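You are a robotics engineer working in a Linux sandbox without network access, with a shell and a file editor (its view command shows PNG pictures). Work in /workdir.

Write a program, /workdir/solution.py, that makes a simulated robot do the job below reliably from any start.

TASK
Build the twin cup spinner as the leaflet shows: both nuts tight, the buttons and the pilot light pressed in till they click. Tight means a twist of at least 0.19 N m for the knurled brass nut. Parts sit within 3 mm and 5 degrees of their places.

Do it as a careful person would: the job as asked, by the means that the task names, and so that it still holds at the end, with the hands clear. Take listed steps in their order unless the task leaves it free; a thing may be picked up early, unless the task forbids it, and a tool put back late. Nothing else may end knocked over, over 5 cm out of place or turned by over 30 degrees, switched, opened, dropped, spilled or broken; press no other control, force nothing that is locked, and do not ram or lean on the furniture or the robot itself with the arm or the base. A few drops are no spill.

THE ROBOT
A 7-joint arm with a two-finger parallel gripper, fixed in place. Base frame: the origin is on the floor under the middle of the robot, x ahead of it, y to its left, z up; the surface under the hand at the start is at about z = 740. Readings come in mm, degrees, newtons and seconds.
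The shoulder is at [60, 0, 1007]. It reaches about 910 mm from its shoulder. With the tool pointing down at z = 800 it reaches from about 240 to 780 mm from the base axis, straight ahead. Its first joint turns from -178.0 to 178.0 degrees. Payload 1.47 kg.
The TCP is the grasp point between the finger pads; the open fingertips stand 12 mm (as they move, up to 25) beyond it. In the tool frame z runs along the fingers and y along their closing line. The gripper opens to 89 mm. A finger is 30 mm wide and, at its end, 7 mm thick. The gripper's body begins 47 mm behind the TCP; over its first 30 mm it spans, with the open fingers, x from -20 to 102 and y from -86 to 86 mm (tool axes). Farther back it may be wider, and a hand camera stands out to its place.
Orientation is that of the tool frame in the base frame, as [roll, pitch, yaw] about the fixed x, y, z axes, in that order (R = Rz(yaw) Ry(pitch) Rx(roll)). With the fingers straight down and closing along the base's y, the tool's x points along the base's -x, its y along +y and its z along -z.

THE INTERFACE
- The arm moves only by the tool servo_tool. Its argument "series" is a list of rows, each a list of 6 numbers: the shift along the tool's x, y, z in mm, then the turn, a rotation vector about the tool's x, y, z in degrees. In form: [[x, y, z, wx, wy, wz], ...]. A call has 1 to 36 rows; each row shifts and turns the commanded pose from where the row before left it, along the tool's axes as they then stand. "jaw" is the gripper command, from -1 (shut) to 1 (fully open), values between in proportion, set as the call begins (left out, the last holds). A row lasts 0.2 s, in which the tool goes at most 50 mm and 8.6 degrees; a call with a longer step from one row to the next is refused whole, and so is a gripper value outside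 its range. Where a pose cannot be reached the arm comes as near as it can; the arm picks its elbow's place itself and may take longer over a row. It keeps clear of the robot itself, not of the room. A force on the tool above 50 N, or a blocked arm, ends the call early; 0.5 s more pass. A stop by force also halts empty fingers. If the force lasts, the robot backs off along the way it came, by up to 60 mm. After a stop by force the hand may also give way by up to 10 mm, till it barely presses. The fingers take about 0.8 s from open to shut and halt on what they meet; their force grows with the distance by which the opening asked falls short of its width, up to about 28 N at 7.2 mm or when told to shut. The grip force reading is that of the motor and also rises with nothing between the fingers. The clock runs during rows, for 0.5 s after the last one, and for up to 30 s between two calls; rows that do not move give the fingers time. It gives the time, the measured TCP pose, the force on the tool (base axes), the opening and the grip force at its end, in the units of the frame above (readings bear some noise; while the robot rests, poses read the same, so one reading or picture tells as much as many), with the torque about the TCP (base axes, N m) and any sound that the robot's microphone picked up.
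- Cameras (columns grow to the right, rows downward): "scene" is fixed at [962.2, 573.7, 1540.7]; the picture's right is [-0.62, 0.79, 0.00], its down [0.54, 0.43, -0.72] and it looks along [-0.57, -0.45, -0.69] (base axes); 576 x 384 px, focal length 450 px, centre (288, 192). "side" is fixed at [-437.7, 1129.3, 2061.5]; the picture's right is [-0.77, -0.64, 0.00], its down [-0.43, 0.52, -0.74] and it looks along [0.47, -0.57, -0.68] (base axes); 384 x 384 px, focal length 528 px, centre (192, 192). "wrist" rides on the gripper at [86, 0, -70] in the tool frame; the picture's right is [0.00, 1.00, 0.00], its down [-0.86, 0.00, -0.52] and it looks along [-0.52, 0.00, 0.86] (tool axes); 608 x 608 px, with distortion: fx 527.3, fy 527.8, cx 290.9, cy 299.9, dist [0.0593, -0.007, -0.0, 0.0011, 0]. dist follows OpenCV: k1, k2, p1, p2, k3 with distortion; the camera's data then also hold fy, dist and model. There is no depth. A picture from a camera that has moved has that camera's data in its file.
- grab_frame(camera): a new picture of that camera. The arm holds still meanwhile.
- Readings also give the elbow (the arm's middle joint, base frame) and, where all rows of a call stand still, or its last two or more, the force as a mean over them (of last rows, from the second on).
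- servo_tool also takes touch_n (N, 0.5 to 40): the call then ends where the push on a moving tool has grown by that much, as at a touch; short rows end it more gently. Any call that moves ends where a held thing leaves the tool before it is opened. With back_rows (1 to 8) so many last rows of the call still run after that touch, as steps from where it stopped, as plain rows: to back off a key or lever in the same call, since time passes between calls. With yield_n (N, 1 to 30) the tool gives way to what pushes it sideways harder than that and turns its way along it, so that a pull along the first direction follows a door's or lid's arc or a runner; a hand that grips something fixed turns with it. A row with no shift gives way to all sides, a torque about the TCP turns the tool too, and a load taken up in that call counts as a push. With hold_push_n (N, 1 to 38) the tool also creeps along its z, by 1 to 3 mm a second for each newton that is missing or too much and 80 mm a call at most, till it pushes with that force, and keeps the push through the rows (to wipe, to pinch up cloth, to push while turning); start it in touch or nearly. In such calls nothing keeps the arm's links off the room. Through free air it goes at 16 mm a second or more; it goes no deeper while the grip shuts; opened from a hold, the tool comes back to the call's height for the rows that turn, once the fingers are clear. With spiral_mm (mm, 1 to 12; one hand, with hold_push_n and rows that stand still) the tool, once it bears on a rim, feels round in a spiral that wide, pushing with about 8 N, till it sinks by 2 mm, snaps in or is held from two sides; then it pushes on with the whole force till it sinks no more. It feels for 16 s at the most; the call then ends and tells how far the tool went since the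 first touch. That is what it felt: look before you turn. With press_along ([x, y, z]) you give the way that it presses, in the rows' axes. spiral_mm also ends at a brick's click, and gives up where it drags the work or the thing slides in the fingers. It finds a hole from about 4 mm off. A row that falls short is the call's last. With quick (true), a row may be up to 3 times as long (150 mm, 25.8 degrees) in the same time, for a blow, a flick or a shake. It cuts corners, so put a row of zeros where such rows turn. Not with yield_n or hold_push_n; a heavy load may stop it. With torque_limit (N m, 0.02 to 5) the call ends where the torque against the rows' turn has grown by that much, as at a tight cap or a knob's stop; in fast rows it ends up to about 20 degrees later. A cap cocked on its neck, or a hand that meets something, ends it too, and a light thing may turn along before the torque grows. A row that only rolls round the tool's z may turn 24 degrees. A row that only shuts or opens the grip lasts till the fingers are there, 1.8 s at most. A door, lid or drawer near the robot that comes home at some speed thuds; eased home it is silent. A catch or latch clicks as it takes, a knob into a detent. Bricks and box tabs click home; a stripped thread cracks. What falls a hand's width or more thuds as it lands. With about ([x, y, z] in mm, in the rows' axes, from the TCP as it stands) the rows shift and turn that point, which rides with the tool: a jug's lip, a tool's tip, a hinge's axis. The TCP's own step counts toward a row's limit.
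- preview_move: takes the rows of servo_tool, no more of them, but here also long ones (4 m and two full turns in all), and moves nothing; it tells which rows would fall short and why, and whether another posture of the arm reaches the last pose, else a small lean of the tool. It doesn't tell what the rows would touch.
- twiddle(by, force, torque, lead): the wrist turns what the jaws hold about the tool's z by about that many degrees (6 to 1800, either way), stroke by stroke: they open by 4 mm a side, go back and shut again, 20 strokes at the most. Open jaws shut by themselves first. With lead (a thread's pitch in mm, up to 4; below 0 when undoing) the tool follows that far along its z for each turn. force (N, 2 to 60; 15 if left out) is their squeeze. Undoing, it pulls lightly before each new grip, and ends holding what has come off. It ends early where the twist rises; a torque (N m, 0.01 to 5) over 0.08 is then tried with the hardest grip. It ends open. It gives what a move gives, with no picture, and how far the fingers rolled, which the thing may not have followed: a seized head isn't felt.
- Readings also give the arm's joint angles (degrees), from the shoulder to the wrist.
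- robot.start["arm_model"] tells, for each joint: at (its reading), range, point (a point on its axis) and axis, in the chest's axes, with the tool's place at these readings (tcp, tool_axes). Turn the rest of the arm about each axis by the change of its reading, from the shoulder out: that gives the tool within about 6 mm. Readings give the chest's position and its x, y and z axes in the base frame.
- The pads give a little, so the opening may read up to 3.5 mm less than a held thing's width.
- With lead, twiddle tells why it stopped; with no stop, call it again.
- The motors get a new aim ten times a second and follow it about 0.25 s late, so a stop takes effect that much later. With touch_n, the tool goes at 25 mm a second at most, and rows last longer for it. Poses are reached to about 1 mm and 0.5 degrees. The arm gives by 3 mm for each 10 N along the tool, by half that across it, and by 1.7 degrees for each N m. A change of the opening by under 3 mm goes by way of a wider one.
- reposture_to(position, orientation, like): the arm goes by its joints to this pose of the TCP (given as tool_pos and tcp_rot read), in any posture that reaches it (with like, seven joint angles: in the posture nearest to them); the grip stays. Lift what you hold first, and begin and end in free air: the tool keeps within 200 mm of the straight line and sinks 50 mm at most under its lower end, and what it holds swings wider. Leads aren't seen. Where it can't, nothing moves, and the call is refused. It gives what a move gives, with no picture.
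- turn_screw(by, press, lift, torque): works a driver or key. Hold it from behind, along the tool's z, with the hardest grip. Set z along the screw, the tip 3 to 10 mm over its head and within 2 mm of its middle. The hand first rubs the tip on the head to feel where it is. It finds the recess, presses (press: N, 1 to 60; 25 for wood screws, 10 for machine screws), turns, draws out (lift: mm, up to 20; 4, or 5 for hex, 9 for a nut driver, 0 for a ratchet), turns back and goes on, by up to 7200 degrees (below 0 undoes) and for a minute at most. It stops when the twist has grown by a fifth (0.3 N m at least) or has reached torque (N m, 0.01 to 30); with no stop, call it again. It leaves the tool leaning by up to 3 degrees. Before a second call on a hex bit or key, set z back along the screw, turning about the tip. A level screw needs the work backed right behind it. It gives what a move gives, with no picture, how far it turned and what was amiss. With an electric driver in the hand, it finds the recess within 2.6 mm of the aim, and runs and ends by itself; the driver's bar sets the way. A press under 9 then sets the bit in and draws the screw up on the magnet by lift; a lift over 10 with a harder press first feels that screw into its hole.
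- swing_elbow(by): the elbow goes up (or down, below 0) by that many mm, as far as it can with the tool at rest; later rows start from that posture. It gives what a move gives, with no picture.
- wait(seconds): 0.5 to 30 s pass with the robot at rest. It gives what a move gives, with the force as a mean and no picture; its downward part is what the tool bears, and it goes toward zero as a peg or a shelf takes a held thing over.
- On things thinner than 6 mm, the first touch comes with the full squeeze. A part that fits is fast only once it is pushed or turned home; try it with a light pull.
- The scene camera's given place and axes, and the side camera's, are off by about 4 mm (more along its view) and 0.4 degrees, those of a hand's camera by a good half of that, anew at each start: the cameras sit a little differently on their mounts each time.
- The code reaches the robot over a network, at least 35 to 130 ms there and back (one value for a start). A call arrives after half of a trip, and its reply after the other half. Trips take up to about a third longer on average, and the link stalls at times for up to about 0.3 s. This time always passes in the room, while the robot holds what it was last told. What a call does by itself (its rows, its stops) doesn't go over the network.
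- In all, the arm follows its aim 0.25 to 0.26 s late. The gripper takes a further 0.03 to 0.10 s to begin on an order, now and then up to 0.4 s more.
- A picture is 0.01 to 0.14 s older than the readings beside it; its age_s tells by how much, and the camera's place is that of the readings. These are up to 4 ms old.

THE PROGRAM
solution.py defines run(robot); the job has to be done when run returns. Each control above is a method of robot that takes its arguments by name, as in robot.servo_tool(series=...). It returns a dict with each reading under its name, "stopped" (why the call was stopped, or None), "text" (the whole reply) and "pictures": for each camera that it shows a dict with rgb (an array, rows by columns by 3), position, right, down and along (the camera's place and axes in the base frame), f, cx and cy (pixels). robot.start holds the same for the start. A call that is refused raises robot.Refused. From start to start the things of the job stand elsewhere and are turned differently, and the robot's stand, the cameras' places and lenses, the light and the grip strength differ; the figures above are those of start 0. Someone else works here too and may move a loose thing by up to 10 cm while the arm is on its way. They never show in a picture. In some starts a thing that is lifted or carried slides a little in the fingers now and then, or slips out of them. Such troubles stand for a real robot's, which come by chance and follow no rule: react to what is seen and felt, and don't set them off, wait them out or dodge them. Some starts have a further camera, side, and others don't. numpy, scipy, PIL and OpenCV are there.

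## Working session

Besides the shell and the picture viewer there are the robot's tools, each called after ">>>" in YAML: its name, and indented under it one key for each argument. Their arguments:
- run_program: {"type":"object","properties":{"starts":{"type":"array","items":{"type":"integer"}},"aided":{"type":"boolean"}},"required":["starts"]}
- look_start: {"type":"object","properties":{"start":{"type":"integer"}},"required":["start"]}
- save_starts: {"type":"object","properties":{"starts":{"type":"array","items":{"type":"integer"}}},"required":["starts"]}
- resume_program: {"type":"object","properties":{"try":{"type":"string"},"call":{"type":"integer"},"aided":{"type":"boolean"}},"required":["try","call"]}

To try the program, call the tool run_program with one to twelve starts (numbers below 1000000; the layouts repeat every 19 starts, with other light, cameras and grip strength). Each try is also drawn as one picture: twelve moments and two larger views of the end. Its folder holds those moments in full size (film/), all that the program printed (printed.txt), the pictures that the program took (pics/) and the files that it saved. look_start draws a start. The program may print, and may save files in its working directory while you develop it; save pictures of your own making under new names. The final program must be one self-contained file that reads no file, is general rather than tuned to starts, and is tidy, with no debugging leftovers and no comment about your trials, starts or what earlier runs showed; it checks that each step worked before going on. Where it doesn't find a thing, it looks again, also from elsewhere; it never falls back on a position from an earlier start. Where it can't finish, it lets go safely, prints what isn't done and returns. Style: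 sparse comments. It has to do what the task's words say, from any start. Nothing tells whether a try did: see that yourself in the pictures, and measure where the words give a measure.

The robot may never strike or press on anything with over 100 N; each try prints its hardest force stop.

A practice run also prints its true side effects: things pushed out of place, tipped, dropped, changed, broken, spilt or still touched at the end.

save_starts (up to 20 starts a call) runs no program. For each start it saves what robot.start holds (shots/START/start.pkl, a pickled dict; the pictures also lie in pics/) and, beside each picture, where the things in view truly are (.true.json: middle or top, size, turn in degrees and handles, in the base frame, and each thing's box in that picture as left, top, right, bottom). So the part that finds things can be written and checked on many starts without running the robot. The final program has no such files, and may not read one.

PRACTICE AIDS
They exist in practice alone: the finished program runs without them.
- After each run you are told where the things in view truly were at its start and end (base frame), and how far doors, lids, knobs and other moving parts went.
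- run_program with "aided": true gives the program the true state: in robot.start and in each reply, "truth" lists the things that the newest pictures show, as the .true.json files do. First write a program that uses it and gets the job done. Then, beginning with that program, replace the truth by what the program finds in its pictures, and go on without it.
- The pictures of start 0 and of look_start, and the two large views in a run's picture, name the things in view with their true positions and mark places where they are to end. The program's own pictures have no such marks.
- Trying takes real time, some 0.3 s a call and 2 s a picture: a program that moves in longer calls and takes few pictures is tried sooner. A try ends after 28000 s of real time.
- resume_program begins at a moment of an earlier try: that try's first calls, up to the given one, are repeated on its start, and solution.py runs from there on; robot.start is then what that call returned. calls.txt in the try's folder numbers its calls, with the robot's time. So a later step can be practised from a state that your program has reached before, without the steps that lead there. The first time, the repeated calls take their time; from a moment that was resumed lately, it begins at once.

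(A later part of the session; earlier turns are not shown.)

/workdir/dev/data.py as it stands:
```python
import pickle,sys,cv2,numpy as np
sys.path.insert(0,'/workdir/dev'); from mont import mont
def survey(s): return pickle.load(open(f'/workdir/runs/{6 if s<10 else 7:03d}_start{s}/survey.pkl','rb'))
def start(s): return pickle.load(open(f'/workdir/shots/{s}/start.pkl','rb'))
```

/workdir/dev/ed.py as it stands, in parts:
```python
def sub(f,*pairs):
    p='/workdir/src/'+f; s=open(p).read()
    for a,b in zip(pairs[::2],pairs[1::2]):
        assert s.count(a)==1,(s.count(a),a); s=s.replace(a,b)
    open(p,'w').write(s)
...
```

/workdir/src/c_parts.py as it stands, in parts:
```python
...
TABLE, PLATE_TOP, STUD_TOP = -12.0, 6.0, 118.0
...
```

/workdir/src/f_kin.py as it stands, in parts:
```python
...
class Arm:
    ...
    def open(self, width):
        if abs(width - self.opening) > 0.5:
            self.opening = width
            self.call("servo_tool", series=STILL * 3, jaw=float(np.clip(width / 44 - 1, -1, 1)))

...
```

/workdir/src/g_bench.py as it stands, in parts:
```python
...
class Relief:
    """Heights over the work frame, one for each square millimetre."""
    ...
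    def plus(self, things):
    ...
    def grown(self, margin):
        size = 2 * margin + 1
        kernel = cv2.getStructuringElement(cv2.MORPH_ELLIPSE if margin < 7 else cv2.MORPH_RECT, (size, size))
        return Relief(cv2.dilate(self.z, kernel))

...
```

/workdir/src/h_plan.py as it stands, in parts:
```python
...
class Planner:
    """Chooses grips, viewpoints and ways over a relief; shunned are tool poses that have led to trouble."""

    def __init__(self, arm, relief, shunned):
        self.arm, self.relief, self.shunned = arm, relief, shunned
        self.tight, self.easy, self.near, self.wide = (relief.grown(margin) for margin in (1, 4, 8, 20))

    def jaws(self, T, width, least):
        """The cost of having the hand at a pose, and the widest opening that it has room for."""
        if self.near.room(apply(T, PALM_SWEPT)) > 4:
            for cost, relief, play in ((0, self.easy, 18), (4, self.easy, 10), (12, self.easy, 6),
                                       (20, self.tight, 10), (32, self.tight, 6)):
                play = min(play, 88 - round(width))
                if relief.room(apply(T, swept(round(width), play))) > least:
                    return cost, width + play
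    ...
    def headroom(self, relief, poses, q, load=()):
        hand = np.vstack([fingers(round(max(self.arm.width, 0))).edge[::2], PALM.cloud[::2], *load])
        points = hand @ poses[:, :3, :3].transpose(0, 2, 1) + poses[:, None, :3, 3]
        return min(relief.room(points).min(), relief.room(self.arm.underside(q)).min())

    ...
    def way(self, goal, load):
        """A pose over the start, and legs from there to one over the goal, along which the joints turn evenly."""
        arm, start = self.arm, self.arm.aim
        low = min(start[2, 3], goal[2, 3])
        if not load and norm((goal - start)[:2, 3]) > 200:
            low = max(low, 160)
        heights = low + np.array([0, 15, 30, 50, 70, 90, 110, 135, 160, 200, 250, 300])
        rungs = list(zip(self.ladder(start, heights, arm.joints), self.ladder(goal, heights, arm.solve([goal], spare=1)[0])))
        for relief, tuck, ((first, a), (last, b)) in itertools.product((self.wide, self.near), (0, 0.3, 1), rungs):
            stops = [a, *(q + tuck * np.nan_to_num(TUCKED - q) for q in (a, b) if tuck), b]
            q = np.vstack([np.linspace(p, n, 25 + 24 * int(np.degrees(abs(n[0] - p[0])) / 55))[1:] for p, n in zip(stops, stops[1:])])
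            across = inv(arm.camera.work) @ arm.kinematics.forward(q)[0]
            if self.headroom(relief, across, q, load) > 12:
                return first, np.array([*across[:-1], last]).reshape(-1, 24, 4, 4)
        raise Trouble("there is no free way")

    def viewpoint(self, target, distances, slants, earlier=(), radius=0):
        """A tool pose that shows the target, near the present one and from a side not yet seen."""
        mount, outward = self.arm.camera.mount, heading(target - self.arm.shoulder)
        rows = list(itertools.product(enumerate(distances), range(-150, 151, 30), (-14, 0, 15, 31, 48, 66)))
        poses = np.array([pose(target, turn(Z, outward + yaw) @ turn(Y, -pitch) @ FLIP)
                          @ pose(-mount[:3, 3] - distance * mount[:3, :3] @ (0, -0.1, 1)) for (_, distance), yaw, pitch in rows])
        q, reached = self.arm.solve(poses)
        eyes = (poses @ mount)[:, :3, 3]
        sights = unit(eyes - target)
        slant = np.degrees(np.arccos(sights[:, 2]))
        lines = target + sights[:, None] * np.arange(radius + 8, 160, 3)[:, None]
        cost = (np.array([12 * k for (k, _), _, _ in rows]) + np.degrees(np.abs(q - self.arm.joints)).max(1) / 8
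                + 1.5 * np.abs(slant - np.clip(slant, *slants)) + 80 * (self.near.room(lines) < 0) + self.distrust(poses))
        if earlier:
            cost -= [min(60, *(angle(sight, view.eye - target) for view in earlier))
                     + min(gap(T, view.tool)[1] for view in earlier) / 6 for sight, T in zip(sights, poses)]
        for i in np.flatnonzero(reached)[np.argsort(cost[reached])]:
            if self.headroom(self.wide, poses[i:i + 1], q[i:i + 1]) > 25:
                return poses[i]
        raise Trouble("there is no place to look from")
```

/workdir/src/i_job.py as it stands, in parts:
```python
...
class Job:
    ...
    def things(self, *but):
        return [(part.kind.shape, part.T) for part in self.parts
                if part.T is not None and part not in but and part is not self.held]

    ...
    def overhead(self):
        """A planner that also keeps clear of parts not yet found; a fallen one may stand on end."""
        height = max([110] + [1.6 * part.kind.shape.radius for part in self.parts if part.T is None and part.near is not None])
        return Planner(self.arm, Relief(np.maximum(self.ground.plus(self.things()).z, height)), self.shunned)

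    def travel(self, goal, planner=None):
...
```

```bash
cd /workdir && cat src/f_kin.py src/g_bench.py; cat build.py; cat dev/ed.py
```

```text
# ---------------------------------------------------------------- the arm

STRAIGHT_ELBOW = 23


class Kinematics:
    def __init__(self, start):
        model = start["arm_model"]
        chest = pose(start["chest position"], np.array(start["chest axes"], float).T)
        self.at = np.radians(model["at"])
        self.low, self.high = np.radians(model["range"]).T
        self.points = apply(chest, model["point"])
        self.axes = unit(np.array(model["axis"]) @ chest[:3, :3].T)
        axes = np.array(model["tool_axes"], float)
        self.tool = chest @ pose(model["tcp"], frame_yz(axes[1], axes[2]))

    def forward(self, q):
        """Tool poses, joint points and joint axes for rows of joint angles."""
        n = len(q)
        R, p = np.tile(np.eye(3), (n, 1, 1)), np.zeros((n, 3))
        points, axes = np.zeros((n, 7, 3)), np.zeros((n, 7, 3))
        for j, (point, axis) in enumerate(zip(self.points, self.axes)):
            points[:, j], axes[:, j] = R @ point + p, R @ axis
            K = np.cross(np.eye(3), axis)
            a = (q[:, j] - self.at[j])[:, None, None]
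            R = R @ (np.eye(3) + np.sin(a) * K + (1 - np.cos(a)) * (K @ K))
            p = points[:, j] - R @ point
        T = np.tile(np.eye(4), (n, 1, 1))
        T[:, :3, :3], T[:, :3, 3] = R, p
        return T @ self.tool, points, axes

    def elbow_up(self, goals):
        wrist = goals[:, :3, 3] - 245 * goals[:, :3, 2] - self.points[0]
        q = np.tile(np.radians([0.0, 10, 0, 105, 0, 65, 0]), (len(goals), 1))
        q[:, 0] = np.arctan2(wrist[:, 1], wrist[:, 0])
        D = self.forward(q)[0][:, :3, :3].transpose(0, 2, 1) @ goals[:, :3, :3]
        q[:, 6] = np.arctan2(D[:, 1, 0] - D[:, 0, 1], D[:, 0, 0] + D[:, 1, 1])
        return q

    def solve(self, goals, seed=None, spare=4):
        """Joint angles for tool poses, and which of the poses are reached with some degrees to spare."""
        goals = np.array(goals, float).reshape(-1, 4, 4)
        q = self.elbow_up(goals) if seed is None else np.array(np.broadcast_to(seed, (len(goals), 7)))
        low, high = self.low + np.radians(spare), self.high - np.radians(spare)
        low[3], high[3] = np.radians(STRAIGHT_ELBOW + 2 * spare), self.high[3] - np.radians(spare / 4)
        ease = np.array([1, 1, 0.35, 1, 1, 1, 1])
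        for _ in range(22):
            T, points, axes = self.forward(q)
            miss = np.hstack([(goals[:, :3, 3] - T[:, :3, 3]) / 300,
                              rotvec(goals[:, :3, :3] @ T[:, :3, :3].transpose(0, 2, 1))])
            if np.abs(miss).max() < 5e-4:
                break
            J = np.concatenate([np.cross(axes, T[:, None, :3, 3] - points) / 300, axes], 2) * ease[:, None]
            step = (J @ np.linalg.solve(J.transpose(0, 2, 1) @ J + 1e-3 * np.eye(6), miss[..., None]))[..., 0] * ease
            step *= np.minimum(1, 0.5 / np.maximum(np.abs(step).max(1, keepdims=True), 1e-9))
            q = np.clip(q + step, low, high)
        return q, (np.abs(miss).max(1) < 4e-3) & (np.abs(q[:, 2]) < np.radians(60))

    def strain(self, q):
        """Grows as joints near their limits, the elbow or the wrist straightens or the arm turns back toward the mast."""
        spare = np.degrees(np.minimum(q - self.low, self.high - q))
        shoulder, _, _, elbow, _, wrist, roll = np.degrees(q)
        return np.maximum(0, [*(14 - spare), (50 - elbow) / 2, 20 - wrist, (shoulder - 90) / 2, abs(roll) / 25]).sum()

    def underside(self, q):
        """Points on the lower side of the forearm and the wrist."""
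        T, points, _ = self.forward(q)
        chain = np.concatenate([np.linspace(points[:, 3], points[:, 5], 8, axis=1),
                                np.linspace(points[:, 5], T[:, :3, 3] - 180 * T[:, :3, 2], 3, axis=1)], 1)
        around = 62 * unit([d for d in itertools.product((-1, 0, 1), (-1, 0, 1), (-1, 0)) if any(d)])
        return (chain[:, :, None] + around).reshape(len(q), -1, 3)


STILL = [[0.0] * 6]


class Trouble(Exception):
    """A step went wrong and may be tried anew."""


class Refusal(Trouble):
    """The robot did not take a call."""


def between(a, b, share):
    spin = Rotation.from_rotvec(share * rotvec(b[:3, :3] @ a[:3, :3].T)).as_matrix()
    return pose(a[:3, 3] + share * (b[:3, 3] - a[:3, 3]), spin @ a[:3, :3])


def gap(a, b):
    return norm(b[:3, 3] - a[:3, 3]), np.degrees(norm(rotvec(b[:3, :3] @ a[:3, :3].T)))


def paced(path, step):
    """One pose for each row along a path, easing in and out."""
    lengths = [max(d / step, a / min(8.0, step / 3.5), 1e-6) for d, a in map(gap, path, path[1:])]
    ends, marks = np.r_[0, np.cumsum(lengths)], [0.0]
    while marks[-1] < ends[-1]:
        marks.append(marks[-1] + min(1, 0.25 + 0.5 * np.sqrt(min(marks[-1], ends[-1] - marks[-1]))))
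    places = np.interp(np.array(marks[1:]) * ends[-1] / marks[-1], ends, np.arange(len(path))) - 1e-9
    return [between(path[int(at)], path[int(at) + 1], at % 1) for at in places]


class Arm:
    """The robot, moved by poses of the work frame."""

    def __init__(self, robot):
        self.robot, self.reading = robot, robot.start
        self.kinematics = Kinematics(robot.start)
        self.camera = Camera(robot.start["pictures"]["wrist"], self.measured)
        self.commanded = self.measured
        self.opening = 88.0
        self.heard = ""

    @property
    def measured(self):
        return pose(self.reading["tool_pos"], Rotation.from_euler("xyz", self.reading["tcp_rot"], degrees=True).as_matrix())

    @property
    def tool(self):
        return inv(self.camera.work) @ self.measured

    @property
    def aim(self):
        return inv(self.camera.work) @ self.commanded

    @property
    def shoulder(self):
        return apply(inv(self.camera.work), self.kinematics.points[0])

    @property
    def joints(self):
        return np.radians(self.reading["joint angles"])

    @property
    def width(self):
        return self.reading["width"]

    @property
    def holding(self):
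        return self.width > 1.2

    def height_over(self, T):
        return self.tool[2, 3] - T[2, 3]

    def solve(self, poses, **options):
        return self.kinematics.solve(self.camera.work @ np.array(poses), **options)

    def underside(self, q):
        return apply(inv(self.camera.work), self.kinematics.underside(q))

    def call(self, control, **arguments):
        try:
            self.reading = getattr(self.robot, control)(**arguments)
        except self.robot.Refused as refusal:
            raise Refusal(f"{control} was refused: {refusal}")
        self.heard += self.reading["text"]
        return self.reading["stopped"]

    def feel(self, control, **arguments):
        """A call in which the robot finds its own way."""
        stopped = self.call(control, **arguments)
        self.commanded = self.measured
        return stopped

    def follow(self, path, step, **options):
        poses = [self.commanded] + [self.camera.work @ T for T in paced([self.aim, *path], step)]
        for first in range(0, len(poses) - 1, 36):
            some = poses[first:first + 37]
            rows = [inv(a) @ b for a, b in zip(some, some[1:])]
            stopped = self.call("servo_tool", **options,
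                                series=[[*D[:3, 3].tolist(), *np.degrees(rotvec(D[:3, :3])).tolist()] for D in rows])
            self.commanded = some[-1]
            if stopped and "as was asked" in stopped:
                way = unit(some[-1][:3, 3] - some[0][:3, 3])
                self.commanded = shifted(some[-1], way * (way @ (self.measured[:3, 3] - some[-1][:3, 3])))
                return True
            if stopped or gap(self.commanded, self.measured)[0] > 15:
                self.commanded = self.measured
                raise Trouble(stopped or "the arm fell short")
        return False

    def move(self, goal, step=20):
        if max(gap(self.aim, goal)) > 0.01:
            self.follow([goal], step)

    def home_in(self, goal, point):
        """Nudges the hand till a point that rides with it stands over its goal; the joints move in small steps."""
        for k in range(8):
            miss = (apply(goal, point) - apply(self.tool, point)) * (1, 1, 0)
            if norm(miss) < 0.25 + 0.03 * k:
                break
            ahead = (apply(self.aim, point) - apply(goal, point)) * (1, 1, 0)
            lean = pose(point, turn(turn(Z, 137 * k) @ X, 0.12 * min(k, 1))) @ pose(-point)
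            self.move(shifted(goal @ lean, 0.6 * (ahead + miss)))

    def touch(self, goal, force, step=1.0):
        """Goes straight toward the goal; tells whether it met something."""
        return self.follow([goal], step, touch_n=force)

    def bear_down(self, **options):
        self.feel("servo_tool", series=STILL * 10, hold_push_n=6, press_along=(-self.measured[2, :3]).tolist(), **options)

    def twist(self, degrees, limit):
        """Turns the hand clockwise about the vertical; tells whether the twist against it rose to the limit."""
        down = -self.commanded[2, :3]
        stopped = self.call("servo_tool", series=[[0, 0, 0, *(4 * down).tolist()]] * (degrees // 4), torque_limit=limit)
        self.commanded = self.measured if stopped else self.commanded @ pose(R=turn(down, degrees))
        if stopped and "torque grew" not in stopped:
            raise Trouble(stopped)
        return bool(stopped)

    def open(self, width):
        if abs(width - self.opening) > 0.5:
            self.opening = width
            self.call("servo_tool", series=STILL * 3, jaw=float(np.clip(width / 44 - 1, -1, 1)))

    def reposture(self, goal):
        T = self.camera.work @ goal
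        self.call("reposture_to", position=T[:3, 3].tolist(), like=np.degrees(self.solve([goal])[0][0]).tolist(),
                  orientation=Rotation.from_matrix(T[:3, :3]).as_euler("xyz", degrees=True).tolist())
        self.commanded = T
        if self.reading["stopped"]:
            self.commanded = self.measured
            raise Trouble(self.reading["stopped"])

    def picture(self):
        self.call("wait", seconds=0.5)
        return View(self.robot.grab_frame(camera="wrist")["pictures"]["wrist"], self.camera, self.measured, self.width)


# ---------------------------------------------------------------- the bench

class Relief:
    """Heights over the work frame, one for each square millimetre."""
    CORNER = np.array([-450, -750])

    def __init__(self, z=None):
        self.z = np.full((950, 1600), TABLE, np.float32) if z is None else z

    def plus(self, things):
        z = self.z.copy()
        for shape, T in things:
            cloud = apply(T, shape.cloud)[:, :2] - self.CORNER
            (i, j), (k, l) = np.clip([cloud.min(0) - 4, cloud.max(0) + 5], 0, z.shape).astype(int)
            if k > i and l > j:
                z[i:k, j:l] = np.maximum(z[i:k, j:l], self.top(shape, T.tobytes(), i, j, k, l))
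        return Relief(z)

    @staticmethod
    @functools.lru_cache(80)
    def top(shape, T, i, j, k, l):
        back, far = inv(np.frombuffer(T).reshape(4, 4)), 1e5
        cells = np.mgrid[i:k, j:l, 0:1].reshape(3, -1).T + np.r_[Relief.CORNER, 0.0]
        eye = cells.mean(0) + far * Z
        rays = unit(cells - eye)
        depth = [shape.cast(apply(back, eye), some @ back[:3, :3].T)[0] for some in np.array_split(rays, len(rays) // 20000 + 1)]
        return (far + np.concatenate(depth) * rays[:, 2]).reshape(k - i, l - j).astype(np.float32)

    def grown(self, margin):
        size = 2 * margin + 1
        kernel = cv2.getStructuringElement(cv2.MORPH_ELLIPSE if margin < 7 else cv2.MORPH_RECT, (size, size))
        return Relief(cv2.dilate(self.z, kernel))

    def under(self, points):
        cell = np.clip(np.rint(points[..., :2]).astype(int) - self.CORNER, 0, np.array(self.z.shape) - 1)
        return self.z[cell[..., 0], cell[..., 1]]

    def room(self, points):
        """How far the points could sink before they touch."""
        return (points[..., 2] - self.under(points)).min(-1)


def on_table(p, margin=-12):
    return (np.abs(p[..., 0] - 84) < 316 - margin) & (np.abs(p[..., 1]) < 685 - margin)


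def stain(view, stuff, speck):
    """Where the picture, at half its size, has a colour."""
    mask = likeness(stuff, view.smooth[::2, ::2] * view.camera.gain) > 0.5
    return cv2.morphologyEx(mask.astype(np.uint8), cv2.MORPH_OPEN, np.ones((speck, speck)))


def blobs(view, stuff):
    """Middles and areas, in pixels, of the patches of a colour."""
    mask, found = stain(view, stuff, 2), {}
    for gap in (3, 13) if stuff == "yellow" else (3,):
        _, _, stats, middles = cv2.connectedComponentsWithStats(cv2.morphologyEx(mask, cv2.MORPH_CLOSE, np.ones((gap, gap))))
        found.update({tuple(np.round(2 * m - 1)): 4 * row[4] for m, row in zip(middles[1:], stats[1:]) if row[4] > 8})
    return [(np.array(middle), area) for middle, area in found.items()]


class Search:
    """Looks for parts of one kind in some pictures, among things whose places are known."""

    def __init__(self, kind, views, others):
        self.kind, self.shape, self.views, self.others = kind, kind.shape, views, others
        self.ground = Relief().plus(others)
        self.support = self.ground.plus([(RACKS, np.eye(4))])
        self.found = []

    def landed(self, T, ray, floor=0):
        """The pose slid along a line of sight till it rests on something near the floor's height."""
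        cloud = apply(T, self.shape.cloud[::3])
        shift = ray * (floor + TABLE - cloud[:, 2].min()) / ray[2]
        for _ in range(2):
            ground = self.ground.under(cloud + shift)
            shift += ray * np.max((ground - cloud[:, 2] - shift[2])[ground < floor + 60], initial=0) / ray[2]
        return shifted(T, shift)

    def floor(self, view, middle):
        """The height of the hood's top where a pixel shows something on it, and that of the board elsewhere."""
        top = self.ground.under(view.at_height(middle, 108))[0]
        return top if top > 90 else 0

    def by_colour(self, view, stuff, middle, pixels):
        shape, ray, floor = self.shape, view.rays(middle)[0], self.floor(view, middle)
        spot = view.at_height(middle, floor + 6)[0]
        size = pixels * (norm(spot - view.eye) / view.focal[0]) ** 2 * (ray @ view.T[:3, 2]) ** 3
        whole = (shape.stuff[shape.skin_of] == stuff).sum() * (1.6 * shape.pitch) ** 2
        taken = self.others + [(shape, T) for score, T in self.found if score > 0.45]
        if not (on_table(spot) and 0.03 < size / whole < 1.1 and view.shows(spot[None], taken)[0]):
            return []
        guesses = []
        for R in self.kind.attitudes:
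            points, stuffs, area = facing(shape, pose(spot, R), view)
            mark = stuffs == stuff
            if 0.4 < area[mark].sum() / size < 4:
                T = self.landed(pose(2 * spot - np.average(points[mark], 0, area[mark]), R), ray, floor)
                colours = view.colours(view.project(points + T[:3, 3] - spot))
                cover = min(1, area[mark].sum() / size * (norm(spot - view.eye) / norm(T[:3, 3] - view.eye)) ** 2)
                guesses.append((cover * blend([colouring(shape, colours, stuffs, area)]), T))
        return best(guesses, 30)

    def by_top(self, view, up):
        """Slides the outline of the part's top over the picture, rectified at that height."""
        shape, R = self.shape, swing(up, Z)
        points, tangents = (a @ R.T for a in shape.outline(400 * up, 1 / view.focal[0])[:2])
        level = np.median(points[:, 2])
        points, tangents = (a[np.abs(points[:, 2] - level) < 12] for a in (points, tangents))
        height = level - (shape.cloud @ up).min() - 3
        n = 400 if shape.radius < 45 else 256 if shape.radius < 60 else 200
        step = 1.3 * (view.eye[2] - height) / n
        cells = np.mgrid[0:n, 0:n, 0:1][..., 0].transpose(1, 2, 0) - np.array([n / 2, n / 2, 0])
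        plane = view.at_height(view.size / 2, height)[0] + step * cells
        uv = view.project(plane)
        image = cv2.GaussianBlur(view.colours(uv), (0, 0), 0.6)
        slope = cv2.Sobel(image, -1, 0, 1) + 1j * cv2.Sobel(image, -1, 1, 0)
        field = (slope ** 2).sum(2) * ((uv > 2) & (uv < view.size - 3)).all(2)
        spectrum = fft2(field / (np.abs(field) + (0.25 * (image[..., 1] + 40)) ** 2))
        spectrum *= np.exp(-14 * np.add.outer(fftfreq(n) ** 2, fftfreq(n) ** 2)).astype(np.float32)
        same = sum(angle(S @ up, up) < 1 for S in self.kind.turns)
        count = 1 if same > 4 else int(2.2 * norm(points[:, :2], axis=1).max() / step / same)
        top, yaws = np.zeros((n, n), np.float32), np.zeros((n, n))
        for yaw in np.arange(count) * 360 / same / count:
            template = np.zeros((n, n), np.complex64)
            i, j = np.rint((points @ turn(Z, yaw).T)[:, :2] / step).astype(int).T % n
            template[i, j] = -(tangents @ turn(Z, yaw).T @ (1, 1j, 0)) ** 2
            score = ifft2(spectrum * fft2(template).conj()).real
            yaws[score > top], top = yaw, np.maximum(top, score)
        peaks = np.argwhere((top == cv2.dilate(top, np.ones((15, 15)))) & (top > 0))
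        return [pose(plane[i, j] - level * Z, turn(Z, yaws[i, j]) @ R)
                for i, j in best([(top[i, j], (i, j)) for i, j in peaks], 5)]

    def by_hull(self, stuff):
        """Fits the part's box, however it leans, to how far its colour reaches toward each side of the pictures."""
        ways, cloud, extents = np.array(SPIN)[:, :2, 0], self.shape.cloud, []
        corners = list(itertools.product(*zip(cloud.min(0), cloud.max(0))))
        for view in self.views:
            _, labels, stats, middles = cv2.connectedComponentsWithStats(stain(view, stuff, 3))
            for k in np.flatnonzero(stats[1:, 4] > 5000) + 1:
                uv = 2 * np.argwhere(labels == k)[:, ::-1]
                rim = uv[(uv @ ways.T).argmax(0)]
                free = view.shows(view.at_height(rim + 10 * ways, 50))
                extents.append((view, rim[free], ways[free], 2 * middles[k]))

        def miss(d):
            return np.concatenate([(view.project(apply(small_pose(d), corners)) @ ways.T).max(0) - (rim * ways).sum(1)
                                   for view, rim, ways, _ in extents])
        for view, _, _, middle in extents[:1]:
            fits = [least_squares(miss, np.r_[view.at_height(middle, 60)[0], spin], x_scale=np.repeat([50, 1], 3),
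                                  loss="soft_l1", max_nfev=40) for spin in Rotation.random(40, 0).as_rotvec()]
            self.try_out(view, [small_pose(d) @ pose(R=R) for d in best([(-found.cost, found.x) for found in fits], 8)
                                for R in SAME + self.kind.lookalikes], 8)

    def clashes(self, T):
        """Whether a part at T would reach into a known thing, or be the same as one."""
        cloud = apply(T, self.shape.cloud[::4])
        return any(np.mean(shape.distance(apply(inv(at), cloud)) < (1 if shape is self.shape else -1.5)) > 0.12
                   for shape, at in self.others if norm(T[:3, 3] - at[:3, 3]) < shape.radius + self.shape.radius)

    def rating(self, T):
        if not on_table(T[:3, 3]) or self.clashes(T):
            return 0.0
        floating, views = max(0, self.support.room(apply(T, self.shape.cloud)) - 2), self.facing(T)
        return agreement(self.shape, T, views, self.others) / (1 + (floating / 12) ** 2) * (1 if views[1:] else 0.75)

    def facing(self, T):
        return [view for view in self.views if view.shows(apply(T, self.shape.edge[::5])).mean() > 0.3]

    def exposed(self, T):
        """Whether a part at T would show well in two of the pictures."""
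        return sum(view.shows(apply(T, self.shape.edge[::5]), self.others).mean() > 0.4 for view in self.views) > 1

    def try_out(self, view, guesses, count):
        rough = [(agreement(self.shape, T, [view], self.others, 5), T) for T in guesses if on_table(T[:3, 3])]
        for T in best([guess for guess in rough if guess[0] > 0.15], count):
            T = fit(self.shape, T, [view], (6, 6, 2, 6, 6, 15), (8, 4), self.others)
            T = fit(self.shape, T, self.facing(T) or [view], (4, 4, 5, 10, 10, 10), (9, 5, 3, 2), self.others)
            self.found.append((self.rating(T), T))

    def refined(self, T):
        return fit(self.shape, T, self.views, (6, 6, 6, 15, 15, 15), (14, 8, 4, 2), self.others)

    def settle(self, guess):
        """The best pose near a guess, its rating, and by how much it beats its lookalikes."""
        kind, shape = self.kind, self.shape
        T = self.refined(guess)
        self.found.append((self.rating(T), T))
        self.run(1)
        T = best([row for row in self.found if gap(row[1], guess)[0] < 20 + shape.radius / 2] or self.found, 1)[0]
        for _ in range(2):
            rivals = [self.refined(T @ pose(R=R)) for R in [np.eye(3), *kind.lookalikes]]
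            ratings = [self.rating(T) for T in rivals]
            if ratings[0] == max(ratings):
                break
            T = rivals[np.argmax(ratings)]
        rivals = [(rating, T) for rating, T in zip(ratings, rivals) if rating >= 0.6 * max(ratings)]
        leads = [(min([duel(shape, (T, other), self.views, self.others) for _, other in rivals
                       if kind.apart(other, T)[1] > 12], default=99) + 20 * (rating - max(ratings)), T) for rating, T in rivals]
        lead, T = max(leads, key=lambda row: row[0])
        if gap(kind.levelled(T), T)[1] < 1 + 80 / shape.radius:
            T = fit(shape, kind.levelled(T), self.views, (2, 2, 2, 0.01, 0.01, 3), (3, 2), self.others)
        return T, self.rating(T), lead

    def distinct(self, least):
        kept = []
        for score, T in sorted(self.found, key=lambda row: -row[0]):
            cloud = apply(T, self.shape.cloud[::3])
            if score > least and all(np.mean(self.shape.distance(apply(inv(at), cloud)) < 1) < 0.08 for _, at in kept):
                kept.append((score, T))
        return kept

    def run(self, count):
        for stuff in self.kind.marks:
            patches = [(-norm(middle - view.size * (0.5, 0.42)), (view, stuff, middle, pixels))
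                       for view in self.views for middle, pixels in blobs(view, stuff)]
            for patch in best(patches, 150):
                if len(self.distinct(0.45)) < count:
                    self.try_out(patch[0], self.by_colour(*patch), 6)
        for up in self.kind.rests if self.kind.flat_top else ():
            if len(self.distinct(0.45)) < count:
                for view in (view for view in self.views if angle(view.T[:3, 2], -Z) < 28):
                    guesses = [self.landed(T, unit(T[:3, 3] - view.eye)) for T in self.by_top(view, up)]
                    self.try_out(view, guesses, 3)
        if self.kind is hood and not self.distinct(0.45):
            self.by_hull("purple")
        return self.distinct(0.05)[:count + 1]


def in_fingers(kind, grasp, view):
    """How a part sits in the fingers, where it may have slid, and how well the picture bears that out."""
    shape, tool = kind.close_up, view.tool
    firm = fit(shape, tool @ grasp, [view], (1, 0.3, 1, 0.5, 2, 0.5), (12, 6, 3), axes=tool[:3, :3])
    slides = [tool @ pose((x, 0, z + 15), turn(Y, pitch)) @ pose(-15 * Z) @ grasp
              for x in range(-12, 13, 4) for z in range(-8, 13, 4) for pitch in (-20, -8, 0, 8, 20)]
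    slides = [fit(shape, T, [view], (4, 0.3, 4, 0.5, 8, 0.5), (18, 10, 5, 3), axes=tool[:3, :3])
              for T in [firm] + best([(agreement(shape, T, [view], reach=10), T) for T in slides], 6)]
    score, T = max(((agreement(shape, T, [view], reach=3), T) for T in slides), key=lambda row: row[0])
    as_it_was = agreement(shape, firm, [view], reach=3)
    if score > (0.95 if gap(firm, tool @ grasp)[0] > 1.3 else 1.25) * as_it_was:
        return inv(tool) @ kind.nearest(T, firm), score
    return inv(tool) @ firm, as_it_was


"""build.py final | dev [stop=N] [skip=a,b] [resume=RUN:i]"""
import sys,glob,re,pickle,ast
src=''.join(open(f).read() for f in sorted(glob.glob('/workdir/src/*.py')))
o=dict(a.split('=') for a in sys.argv[2:])
if sys.argv[1]=='final':
    lines=src.split('\n')
    for n in ast.walk(ast.parse(src)):
        if isinstance(n,ast.Expr) and isinstance(n.value,ast.Call) and getattr(n.value.func,'id','')=='LOG':
            for i in range(n.lineno-1,n.end_lineno): lines[i]=None
    src='\n'.join(l for l in lines if l is not None)
else:
    R=None
    if 'resume' in o:
        r,i=o['resume'].split(':'); d=pickle.load(open(glob.glob(f'/workdir/runs/{r}/log.pkl')[0],'rb')); R=d['snap'][int(i)]; R['arm_model']=d['start']['arm_model']; print('resume call',R['call'])
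    src+=f"\n\nSTOP_AT={o.get('stop',99)}\nSKIP=[{o.get('skip','')}]\nRESUME={R!r}\n"+open('/workdir/dev/hook.py').read()
    if 'extra' in o: src+=open(o['extra']).read()
compile(src,'s','exec'); open('/workdir/solution.py','w').write(src); print(len(src.split('\n')),'lines')
def sub(f,*pairs):
    p='/workdir/src/'+f; s=open(p).read()
    for a,b in zip(pairs[::2],pairs[1::2]):
        assert s.count(a)==1,(s.count(a),a); s=s.replace(a,b)
    open(p,'w').write(s)
def swap(f,a,b,new):
    """replace from marker a up to (not including) marker b"""
    p='/workdir/src/'+f; s=open(p).read(); i=s.index(a); j=s.index(b,i+1) if b else len(s)
    open(p,'w').write(s[:i]+new+s[j:])
```

```bash
cd /workdir && cp -r src dev/src_bak_018 && python3 - <<'EOF'
exec(open('dev/ed.py').read())
sub('h_plan.py',
'''    """Chooses grips, viewpoints and ways over a relief; shunned are tool poses that have led to trouble."""

    def __init__(self, arm, relief, shunned):
        self.arm, self.relief, self.shunned = arm, relief, shunned
        self.tight, self.easy, self.near, self.wide = (relief.grown(margin) for margin in (1, 4, 8, 20))
''',
'''    """Chooses grips, viewpoints and ways over a relief, and over a ceiling where it can; shunned poses have failed."""

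    def __init__(self, arm, relief, shunned, ceiling=TABLE):
        self.arm, self.relief, self.shunned = arm, relief, shunned
        self.tight, self.easy, self.near, self.wide = (relief.grown(margin) for margin in (1, 4, 8, 20))
        self.lofty = Relief(np.maximum(self.wide.z, ceiling))
''',
'itertools.product((self.wide, self.near), (0, 0.3, 1), rungs)','itertools.product((self.lofty, self.wide, self.near), (0, 0.3, 1), rungs)',
'''        for i in np.flatnonzero(reached)[np.argsort(cost[reached])]:
            if self.headroom(self.wide, poses[i:i + 1], q[i:i + 1]) > 25:
''','''        for relief, i in itertools.product((self.lofty, self.wide), np.flatnonzero(reached)[np.argsort(cost[reached])]):
            if self.headroom(relief, poses[i:i + 1], q[i:i + 1]) > 25:
''')
sub('i_job.py',
'''        height = max([110] + [1.6 * part.kind.shape.radius for part in self.parts if part.T is None and part.near is not None])
        return Planner(self.arm, Relief(np.maximum(self.ground.plus(self.things()).z, height)), self.shunned)
''','''        fallen = [1.6 * part.kind.shape.radius for part in self.parts if part.T is None and part.near is not None]
        return Planner(self.arm, Relief(np.maximum(self.ground.plus(self.things()).z, 110)), self.shunned, max(fallen, default=0))
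''')
EOF
python3 dev/rep.py 018; python3 dev/lg.py 018_start27 'TROUBLE|DROP|SKIP|skip|shove|plan' 170 | head -120
```

```text
018_start22 [1654|3455s < the motor has moved > b1.00 < dropped > b1.00 < dropped > b1.00 < dropped > b1.01 T1070/7 T1070/7 T41/2! b1.00 z-0.35 | T1050/7 T1050/7 T181/5! b1.01 z-0.26 | P16s < dropped > b1.02 < the arm fell short > < the arm fell short > < the arm fell short > < the arm fell short > P16s P16s < dropped > b1.00 < dropped > b1.03 < dropped > b1.03 < dropped > b1.02 b1.02
018_start25 [1904|3363s < dropped > b1.01 < the held thing left the > b1.00 thud < the held thing left the > b1.00 thud < the held thing left the > b1.01 thud < dropped > b1.01 < dropped > b1.01 thud < dropped > b1.01 T1070/7 T1070/7 T48/2! b1.01 z-0.17 | < a nut was not found > b1.01 < a nut was not found > b1.01 P16s thud < dropped > b1.00 P16s P16s < dropped > b1.01 < dropped > b1.01 < dropped > b1.01 < stopped in row 1: the he> b1.00 < dropped > b1.02 b1.00
018_start27 [2733|5964s < dropped > b1.01 T1090/7 T1090/7 T49/2! b1.01 z0.1 | < dropped > b1.00 T1050/7 T1050/7 T101/3! b1.03 z-0.1 | thud < dropped > b1.01 < a pilot light was not fo> b1.01 < a pilot light was not fo> b1.01 < dropped > b1.00 P16s P16s < dropped > b1.00 < there is no way to take > b1.01 < there is no way to take > b1.03 < dropped > b1.03 < dropped > b0.99 < the foam arm does not sh> b1.00 < a drip pan was not found> b1.00 < a drip pan was not found> b1.02 < the foam arm does not sh> b1.00 < the foam arm did not go > b1.00 < the foam arm did not go > b1.04 < the foam arm did not go > b1.02 spiral spiral b1.05 < the foam arm does not sh> b1.02 < the foam arm does not sh> b1.02 < the foam arm does not sh> b1.04 < the foam arm does not sh> b1.00 b1.04
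018_start29 [1546|3150s < dropped > b1.03 < there is no way to take > b1.00 < there is no way to take > b1.00 < dropped > b1.04 T1070/7 T1070/7 T21/2! b1.01 z-0.32 | thud < dropped > b1.02 T1060/7 T1060/7 T64/3! b1.00 z-0.02 | < stopped in row 8: the he> b1.01 < dropped > b1.00 P16s P16s < dropped > b1.01 < the held thing left the > b1.02 P16s < dropped > b1.01 < dropped > b1.03 < dropped > b1.02 b1.04
018_start33 [1369|2881s thud < dropped > b1.01 < stopped in row 8: the he> b1.01 thud < dropped > b1.01 < dropped > < there is no free way > < there is no free way > < there is no free way > < there is no free way > < there is no free way > < there is no free way > < there is no free way > < there is no free way > thud < dropped > b1.06 W9 W9 W11! W0! W1! b1.01 z-0.18 | T1090/7 T1097/9 T22/2! b1.03 z-0.24 | < dropped > b1.01 < dropped > b1.04 < dropped > b1.00 < dropped > b1.05 b1.03
018_start34 [1686|3180s < dropped > b1.00 < there is no way to take > b1.06 < there is no way to take > b1.01 < dropped > b1.07 thud < a spacer tube could not > b1.01 < the arm fell short > < the arm fell short > b1.01 < there is no way to take > b1.00 < there is no way to take > b1.04 thud < dropped > b1.00 < the hood met something o> b1.01 < dropped > b1.00 T1070/7 T1070/7 T539/9! b1.03 z-0.18 | < there is no way to take > b1.01 < there is no way to take > b1.00 < dropped > b1.04 < dropped > b1.01 < dropped > b1.00 b1.02
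018_start35 [1693|3171s thud < dropped > b1.01 < dropped > b1.04 < the hood is not in the f> b1.01 < dropped > b1.01 T1060/7 T1060/7 T230/4! b1.10 z0.01 | thud, thud < dropped > b1.06 < a nut was not found > b1.00 < a nut was not found > b1.00 P16s < dropped > b1.09 P16s P16s < dropped > b1.12 < dropped > b1.04 < dropped > b1.02 < dropped > b1.07 spiral b1.02 b1.11
018_start37 [1434|3195s < dropped > b1.00 < dropped > b1.00 < dropped > b1.05 < the hood has moved > b1.03 < dropped > b1.02 T1060/7 T1060/7 T41/2! b1.06 z-0.64 | T1100/7 T1051/9! b1.00 z-0.28 | spiral b1.00 P16s P16s < dropped > b1.07 P16s < dropped > b1.02 < dropped > b1.02 < dropped > b1.04 b1.04
{'placed motor': [0.79, 1.16, 0.56], 'placed spacer tube': [1.28, 0.34, 0.47], 'placed hood': [1.42, 0.36, 0.79], 'placed nut': [0.65, 0.61, 0.72], 'placed roller post': [1.36, 1.12, 0.65], 'audit roller post': [0.97, 1.37, 0.34], 'placed roller': [1.34, 1.23, 0.45], 'audit roller': [1.83, 2.97, 0.33], 'placed drip pan': [1.05, 0.85, 0.49], 'audit drip pan': [1.1, 2.47, 0.15], 'placed foam arm': [1.94, 1.48, 0.1], 'audit foam arm': [1.59, 0.87, 0.63]}
[74|454s] plan motor True [25.1 363.4 69.5 -180 0 113.3] [60 118 105.1 180 0 0 ] 20 38.00 70 
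[102|505s] plan motor True [-60.5 453.1 57.5 180 0 -51.1] [-24 118 105.1 180 0 0 ] 20 38.00 70 
[133|570s] plan spacer tube True [-80 320.2 96 -180 0 44.5] [84 124 102.1 180 0 15 ] 14 32.00 0.00 
[170|660s] plan spacer tube True [-80 380.1 96.2 -180 -0 58.7] [-84 124 102.1 180 0 -0 ] 14 32.00 0.00 
[180|683s] DROP spacer tube [-79.9 380.2 77.9 0 -0.1 -121.4] 
[183|686s] TROUBLE dropped 
[222|752s] plan spacer tube True [-79.9 380.6 96.3 180 0 55.6] [-84 124 102.1 180 0 165 ] 14 32.00 0.00 
[252|828s] plan hood True [-27 230.8 92.9 -177 0.1 173.2] [0 124 99.2 180 0 0 ] 53 71.00 0.00 
[295|929s] plan nut True [-39.9 380 28.5 180 -0 50.6] [84 124 132.5 180 0 30 ] 25.20 43.20 0.00 
[378|1249s] plan nut True [-191.9 296.2 28.9 180 0 63.7] [-84 124 132.5 180 0 30 ] 25.20 43.20 0.00 
[388|1268s] DROP nut [-192.1 295.8 55.4 -0.1 0.2 -116.4] 
[391|1271s] TROUBLE dropped 
[431|1329s] plan nut True [-192.6 295.8 28.8 -180 -0 60.3] [-84 124 132.5 180 0 60 ] 25.20 43.20 0.00 
[509|1664s] plan pilot light False [-225.5 -8.9 18.5 -180 0 -0.4] [-141.2 300 29.5 -180 0 0 ] 17 35.00 0.00 
[519|1680s] DROP pilot light [-223.9 -8.9 24.7 -176.1 88.8 4.3] 
[522|1684s] TROUBLE dropped 
[859|2476s] TROUBLE a pilot light was not found 
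[944|2705s] TROUBLE a pilot light was not found 
[957|2742s] SKIPPED pilot light 
[964|2761s] plan button True [-196 396.1 33.2 180 -0 58.7] [38.7 124.7 129.7 180 0 30 ] 21 39.00 0.00 
[974|2788s] DROP button [-196.8 396.6 67.6 -0.1 -1.1 -121.1] 
[977|2792s] TROUBLE dropped 
[1017|2864s] plan button True [-195.7 394.5 33.3 180 -0 57.6] [38.7 124.7 129.7 180 0 -0 ] 21 39.00 0.00 
[1064|2949s] plan button False [17.5 475.5 20.1 -166.6 4.2 -37.7] [-151.3 311.3 26.8 180 -60 -45 ] 21 39.00 5.00 
[1093|3005s] plan button True [-139.8 300 33.4 -180 -0 47 ] [-37.3 124.6 129.7 180 0 30 ] 21 39.00 0.00 
[1141|3085s] plan roller post True [-159.8 20 45 -180 0 179.9] [42 -12 51 180 0 0.] 10 28.00 0.00 
[1152|3110s] DROP roller post [-31.7 9.9 75.8 -0.8 -0.3 -22.4] 
[1155|3113s] TROUBLE dropped 
[1356|3448s] plan roller post True [-159.8 -50.1 44.9 180 0 90.2] [42 -12 50.8 180 0 -90 ] 42 60.00 8 
[1621|3953s] shove [-48.2 22.4 35.8 180 15 -90 ] [-4.2 22.4 35.8 180 15 -90 ] [2.3 65.8 11.1 -57.5 -90 40.4] 
[1635|3984s] shove [51 23.5 35.8 180 15 -90 ] [7 23.5 35.8 180 15 -90 ] [-4.2 68.9 11.5 179.6 -90 96.8] 
[1667|4039s] TROUBLE there is no way to take the roller post 
[1687|4076s] TROUBLE there is no way to take the roller post 
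[1701|4103s] SKIPPED roller post 
[1708|4120s] plan roller True [-54.9 -194.8 32.3 180 -0 0 ] [53.5 -11.8 65.4 -180 0 179.7] 26.80 44.80 0.00 
[1742|4203s] plan roller True [-48.1 -255 32.4 180 0 0.2] [24.5 -11.6 65.4 -180 0 179.7] 26.80 44.80 7.00 
[1765|4254s] SKIPPED roller 
[1765|4254s] SKIPPED roller 
[1773|4268s] plan drip pan True [-3 -455.1 22.4 -169.6 -1.8 10.9] [42 -86 34.7 -180 0 90 ] 54 72.00 0.00 
[1784|4291s] DROP drip pan [57.3 -252 80.7 -4.1 1.9 -127 ] 
[1787|4295s] TROUBLE dropped 
[1827|4370s] plan drip pan True [57.2 -252 69.2 -180 -0 56.1] [42 -86 34.7 180 0 -90 ] 54 72.00 0.00 
[1856|4432s] plan drip pan True [-118 -450.2 23.6 -170.3 4.2 -22.9] [-42 -86 34.7 -180 0 90 ] 54 72.00 0.00 
[1895|4505s] plan foam arm True [14.1 -247.1 49.8 -176.7 -0 -90.1] [42.1 20.8 84.1 180 0 -90 ] 21.80 39.80 5.00 
[1905|4526s] DROP foam arm [15.2 -285.6 71.5 -96.5 -86.8 -173.5] 
[1908|4529s] TROUBLE dropped 
[1957|4599s] plan foam arm True [15.1 -246.5 50.2 -180 -0 89.4] [42.1 20.8 84.1 180 0 90 ] 21.80 39.80 5.00 
[1986|4650s] plan foam arm True [94.9 -247.3 47.1 180 0 90 ] [-41.9 21.1 81.1 180 0 90 ] 21.80 39.80 0.00 
[2008|4693s] TROUBLE the foam arm does not show in its place 
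[2102|4808s] TROUBLE a drip pan was not found 
[2187|4914s] TROUBLE a drip pan was not found 
[2200|4936s] SKIPPED drip pan 
[2207|4947s] plan foam arm True [-42.5 16.4 70.4 -177.9 8.3 -90.2] [-41.9 21.1 81.1 180 0 -90 ] 21.80 39.80 0.00 
[2227|4986s] TROUBLE the foam arm does not show in its place 
[2249|5015s] plan foam arm True [-39.7 24.7 68.6 172.5 -21.2 -85.8] [-41.9 29.7 78.8 180 -30 -90 ] 21.80 39.80 0.00 
[2286|5092s] TROUBLE the foam arm did not go in 
[2320|5141s] plan foam arm True [-38.7 12.4 68.3 -167 -23.2 87.2] [-37.6 16.7 79.9 -164.5 -14.5 86 ] 21.80 39.80 0.00 
[2362|5234s] TROUBLE the foam arm did not go in 
[2396|5289s] plan foam arm True [-41.3 -21 64.1 -179.9 -8.6 90.5] [-41.9 -16.9 81.1 180 0 90 ] 21.80 39.80 40 
[2446|5387s] TROUBLE the foam arm did not go in 
[2484|5447s] plan foam arm True [-46 13.3 68.5 -162.6 22.9 -85 ] [-46.2 16.7 79.9 -164.5 14.5 -86 ] 21.80 39.80 0.00 
[2536|5598s] TROUBLE the foam arm does not show in its place 
[2557|5629s] plan foam arm True [-45.3 13.9 68.2 166.5 -22.8 93.4] [-46.2 16.7 79.9 164.5 -14.5 94 ] 21.80 39.80 0.00 
[2590|5708s] TROUBLE the foam arm does not show in its place 
[2612|5743s] plan foam arm True [-47.2 9.5 67.6 -161.3 22.5 -85.2] [-46.2 16.7 79.9 -164.5 14.5 -86 ] 21.80 39.80 0.00 
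[2641|5802s] TROUBLE the foam arm does not show in its place 
[2663|5837s] plan foam arm True [-40.3 -21.3 64.4 -179.6 8.4 -88.9] [-41.9 -16.9 81.1 180 0 -90 ] 21.80 39.80 40 
[2706|5921s] TROUBLE the foam arm does not show in its place 
[2721|5942s] SKIPPED foam arm 
```

```bash
cd /workdir && cat dev/drop.py; cat dev/hook.py; cat dev/h.py; ls dev
```

```text
# ---- dev: let go of one part of each kind on the way
import random
_RNG, _DROPPED, _travel, _b2 = random.Random(), set(), Job.travel, Job.build
def _t(self, goal, planner=None):
    arm = self.arm
    if self.held and self.held.kind.name not in _DROPPED and _RNG.random() < (0.35 if self.held.kind is hood else 0.6):
        _DROPPED.add(self.held.kind.name)
        first, legs = self.planner().way(goal, [apply(self.grasp, self.held.kind.shape.cloud[::2])])
        u = _RNG.uniform(-0.8, 0.8)
        arm.move(between(arm.aim, first, min(1, max(0.01, 1 + u / 0.6))), 35)
        if u > 0.05: arm.follow(legs.reshape(-1, 4, 4)[:1 + int(u * 24 * len(legs))], 30)
        LOG('DROP', self.held.kind.name, SHOW(arm.tool @ self.grasp))
        try: arm.open(min(88, arm.width + 5))
        finally: arm.call('wait', seconds=0.5); arm.open(0)
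        raise Trouble('dropped')
    return _travel(self, goal, planner)
Job.travel = _t
def _b3(self, place):
    if 'seeded' not in _ST: _ST['seeded'] = _RNG.seed(str(self.arm.robot.start['tool_pos']) + str(self.arm.robot.start['ft_force']))
    if place.tries > 9 or _ST.get('lost', 0) > 1:
        LOG('SKIPPED', place.kind.name); _ST['lost'] = 0
        place.part = min((p for p in self.loose if p.kind is place.kind), key=lambda p: 1e4 if p.T is None else gap(p.T, place.T)[0]); place.kind = Kind('skipped', PLATE, SAME, [Z], [])
        for p in self.places:
            if p.host is place: p.host = None; p.tries = 9
        return
    try: return _b2(self, place)
    except Trouble as e:
        _ST['lost'] = _ST.get('lost', 0) + 1 if 'not found' in str(e) or 'no way to take' in str(e) else 0
        raise
Job.build = _b3
print = lambda *a: LOG('PRINT', *a)


# ---- dev hook
import pickle, time, traceback, os
np.set_printoptions(precision=2, suppress=True, linewidth=200)
_EV, _VIEWS, _ST = [], [], dict(n=0, t0=time.time())
def SHOW(T): return np.r_[T[:3, 3], Rotation.from_matrix(T[:3, :3]).as_euler('xyz', degrees=True)].round(1)
def TEXT(r): return ' | '.join(l for l in r['text'].split('\n') if l.split(':')[0] not in ('time', 'tool_pos', 'tcp_rot', 'grasp_force', 'joint angles', 'elbow', 'chest position', 'chest axes'))
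_SH = {id(v): k for k, v in list(globals().items()) if isinstance(v, Shape)}
def LOG(*a, **k):
    if k.pop('skip', 0): return
    if 'views' in k: k['views'] = [v.id for v in k['views']]
    if 'others' in k: k['others'] = [(_SH[id(s)], T) for s, T in k['others']]
    if k: k.setdefault('kind', _ST.get('kind')); _EV.append((a[0], k))
    _ST['out'].write(' '.join([f"[{_ST['n']}|{time.time()-_ST['t0']:.0f}s]"] + [f'{x:.2f}' if isinstance(x, float) else str(np.array(x)) if isinstance(x, tuple) else str(x) for x in a] + [str(k.get('views', ''))]).replace('np.float64', '') + '\n')
_vi = View.__init__
def _vinit(self, picture, camera, hand, width):
    _vi(self, picture, camera, hand, width); self.id = len(_VIEWS)
    _VIEWS.append(dict(pic={**picture, 'rgb': cv2.imencode('.png', picture['rgb'], [cv2.IMWRITE_PNG_COMPRESSION, 1])[1]}, hand=hand, width=width))
View.__init__ = _vinit
class _Proxy:
    def __init__(s, r): s.r = r; s.start = r.start; s.Refused = r.Refused
    def __getattr__(s, n):
        f = getattr(s.r, n)
        def g(**k):
            _ST['n'] += 1; r = f(**k)
            if 'heard' in r['text'] or (r.get('stopped') and 'as was asked' not in r['stopped']): LOG('  !!', n, TEXT(r))
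            return r
        return g
_build = Job.build
def _b(self, place):
    _ST['kind'] = place.kind.name; _ST['job'] = self; i = self.places.index(place)
    LOG('==== place', i, place.kind.name, 'robot time', self.arm.reading['time'], self.arm.reading['joint angles'])
    _ST.setdefault('snap', {}).setdefault(i + 100 * (place.tries - 1), dict(call=_ST['n'], i=i, cam={k: v.tolist() for k, v in self.arm.camera.__dict__.items()}, commanded=self.arm.commanded.tolist(), opening=float(self.arm.opening),
        parts=[None if p.T is None else p.T.tolist() for p in self.parts], places=[self.parts.index(p.part) if p.part in self.parts else None for p in self.places]))
    if i >= STOP_AT: raise SystemExit
    if i in SKIP: place.part = Part(place.kind); place.part.T = place.T; return
    return _build(self, place)
Job.build = _b
_survey = Job.survey
def _s(self):
    _ST['job'] = self
    if not RESUME: return _survey(self)
    for k, v in RESUME['cam'].items(): setattr(self.arm.camera, k, np.array(v, np.float32 if k == 'gain' else float))
    self.arm.commanded = np.array(RESUME['commanded']); self.arm.opening = RESUME['opening']; _ST['n'] = RESUME['call']
    for p, T in zip(self.parts, RESUME['parts']): p.T = None if T is None else np.array(T)
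    for p, i in zip(self.places, RESUME['places']): p.part = None if i is None else self.parts[i]
Job.survey = _s
_run = run
def run(robot):
    _ST['out'] = open('log.txt', 'w', buffering=1); _ST['t0'] = time.time()
    if RESUME and 'arm_model' not in robot.start: robot.start['arm_model'] = RESUME['arm_model']
    if RESUME and not robot.start.get('pictures', {}).get('wrist'): robot.start['pictures'] = dict(wrist=dict(position=[0, 0, 0], down=[0, 1, 0], along=[0, 0, 1]))
    try: _run(_Proxy(robot))
    except SystemExit: pass
    except BaseException: LOG(traceback.format_exc()); print(traceback.format_exc()[-300:])
    job = _ST.get('job')
    pickle.dump(dict(ev=_EV, views=_VIEWS, cam=job.arm.camera.__dict__, snap=_ST.get('snap'), start={k: v for k, v in robot.start.items() if k != 'pictures'}), open('log.pkl', 'wb'))
import time,glob,os
exec(open('/workdir/dev/data.py').read())
for f in sorted(glob.glob('/workdir/src/*.py')): exec(compile(open(f).read(),f,'exec'))
np.set_printoptions(precision=2,suppress=True,linewidth=160)
def toolpose(r): return pose(r['tool_pos'],Rotation.from_euler('xyz',r['tcp_rot'],degrees=True).as_matrix())
def show(T): return np.r_[T[:3,3],Rotation.from_matrix(T[:3,:3]).as_euler('xyz',degrees=True)].round(2)
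def load(s,cal=True):
    st=start(s); d=survey(s); cam=Camera(st['pictures']['wrist'],toolpose(st)); cam.work=d['W']@pose([-10,0,752])
    vs=[View(v['pic'],cam,pose(v['p'],v['R']),88.5) for v in d['views']]
    f=f'/workdir/dev/cal/{s}.pkl'
    if cal and os.path.exists(f): cam.__dict__.update(pickle.load(open(f,'rb')))
    return cam,vs,d
def overlay(items,v,size=450,full=False,pad=12):
    uvs=[v.project(apply(T,sh.outline(apply(inv(T),v.eye),1/v.focal[0])[0])) for sh,T in items]
    uv=np.vstack(uvs); uv=uv[((uv>0)&(uv<607)).all(1)]
    if full or len(uv)<2: c=np.array([304,304.]); h=304
    else: c=(uv.min(0)+uv.max(0))/2; h=(uv.max(0)-uv.min(0)).max()/2+pad
    k=size/2/h
    im=cv2.warpAffine((255*(v.rgb[:,:,::-1]/255)**.75).astype(np.uint8),np.array([[k,0,k*(h-c[0])],[0,k,k*(h-c[1])]]),(size,size),flags=cv2.INTER_CUBIC)
    for u in (uv-c+h)*k: cv2.circle(im,tuple((u*16).astype(int)),14,(255,255,0),-1,cv2.LINE_AA,4)
    return im
class Log:
    def __init__(s,run):
        s.d=d=pickle.load(open(f'/workdir/runs/{run}/log.pkl','rb')); s.cam=Camera.__new__(Camera); s.cam.__dict__.update(d['cam']); s._v={}
        s.ev=d['ev']
    def v(s,i):
        if i not in s._v:
            e=s.d['views'][i]; s._v[i]=View({**e['pic'],'rgb':cv2.imdecode(e['pic']['rgb'],1)},s.cam,e['hand'],e['width']); s._v[i].id=i
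        return s._v[i]
    def find(s,tag=None,kind=None): return [(t,k) for t,k in s.ev if (tag is None or t in tag) and (kind is None or k['kind']==kind)]
    def others(s,k): return FIXTURES+[(globals()[n],T) for n,T in k.get('others',[])]
import types
def restore(run,key):
    L=Log(run); st=dict(L.d['start']); st['pictures']=start(0)['pictures']; job=Job(types.SimpleNamespace(start=st)); job.arm.camera=L.cam
    S=L.d['snap'][key]
    for p,T in zip(job.parts,S['parts']): p.T=None if T is None else np.array(T)
    for p,i in zip(job.places,S['places']): p.part=None if i is None else job.parts[i]
    job.arm.commanded=np.array(S['commanded']); return L,job
def scene(s,i=0):
    cam,vs,d=load(s); job=Job(types.SimpleNamespace(start=start(s))); job.arm.camera=cam
    for p,T in zip(job.parts,pickle.load(open(f'/workdir/dev/cal/parts{s}.pkl','rb'))): p.T=T
    for place,part in list(zip(job.places,job.parts))[:i]: part.T=place.T; place.part=part
    return job,job.parts[i],job.places[i]
def plan_view(job,x=(-260,300),y=(-480,600),k=.5):
    z=job.planner().relief.z; im=cv2.applyColorMap(np.clip(22*np.sqrt(z+13),0,255).astype(np.uint8),cv2.COLORMAP_TURBO)
    sh=apply(inv(job.arm.camera.work),job.arm.kinematics.points[0])[:2]-Relief.CORNER
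    for r in (260,720,840): cv2.circle(im,(int(sh[1]),int(sh[0])),r,(255,255,255),1)
    im=im[x[0]+450:x[1]+450,y[0]+750:y[1]+750][::-1,::-1]
    return cv2.resize(im,None,fx=k,fy=k,interpolation=cv2.INTER_AREA)
adj.py
base.py
cal
data.py
drop.py
ed.py
h.py
hook.py
k.py
lg.py
measure.py
mont.py
mount0.npy
old_see.py
rep.py
slips.py
src_bak_012
src_bak_015
src_bak_018
survey_prog.py
t1.py
t10.py
t11.py
t12.py
t13.py
t14.py
t15.py
t15b.py
t16.py
t17.py
t18.py
t2.py
t3.py
t4.py
t5.py
t6.py
t7.py
t8.py
t9.py
tri.py
x1.py
```

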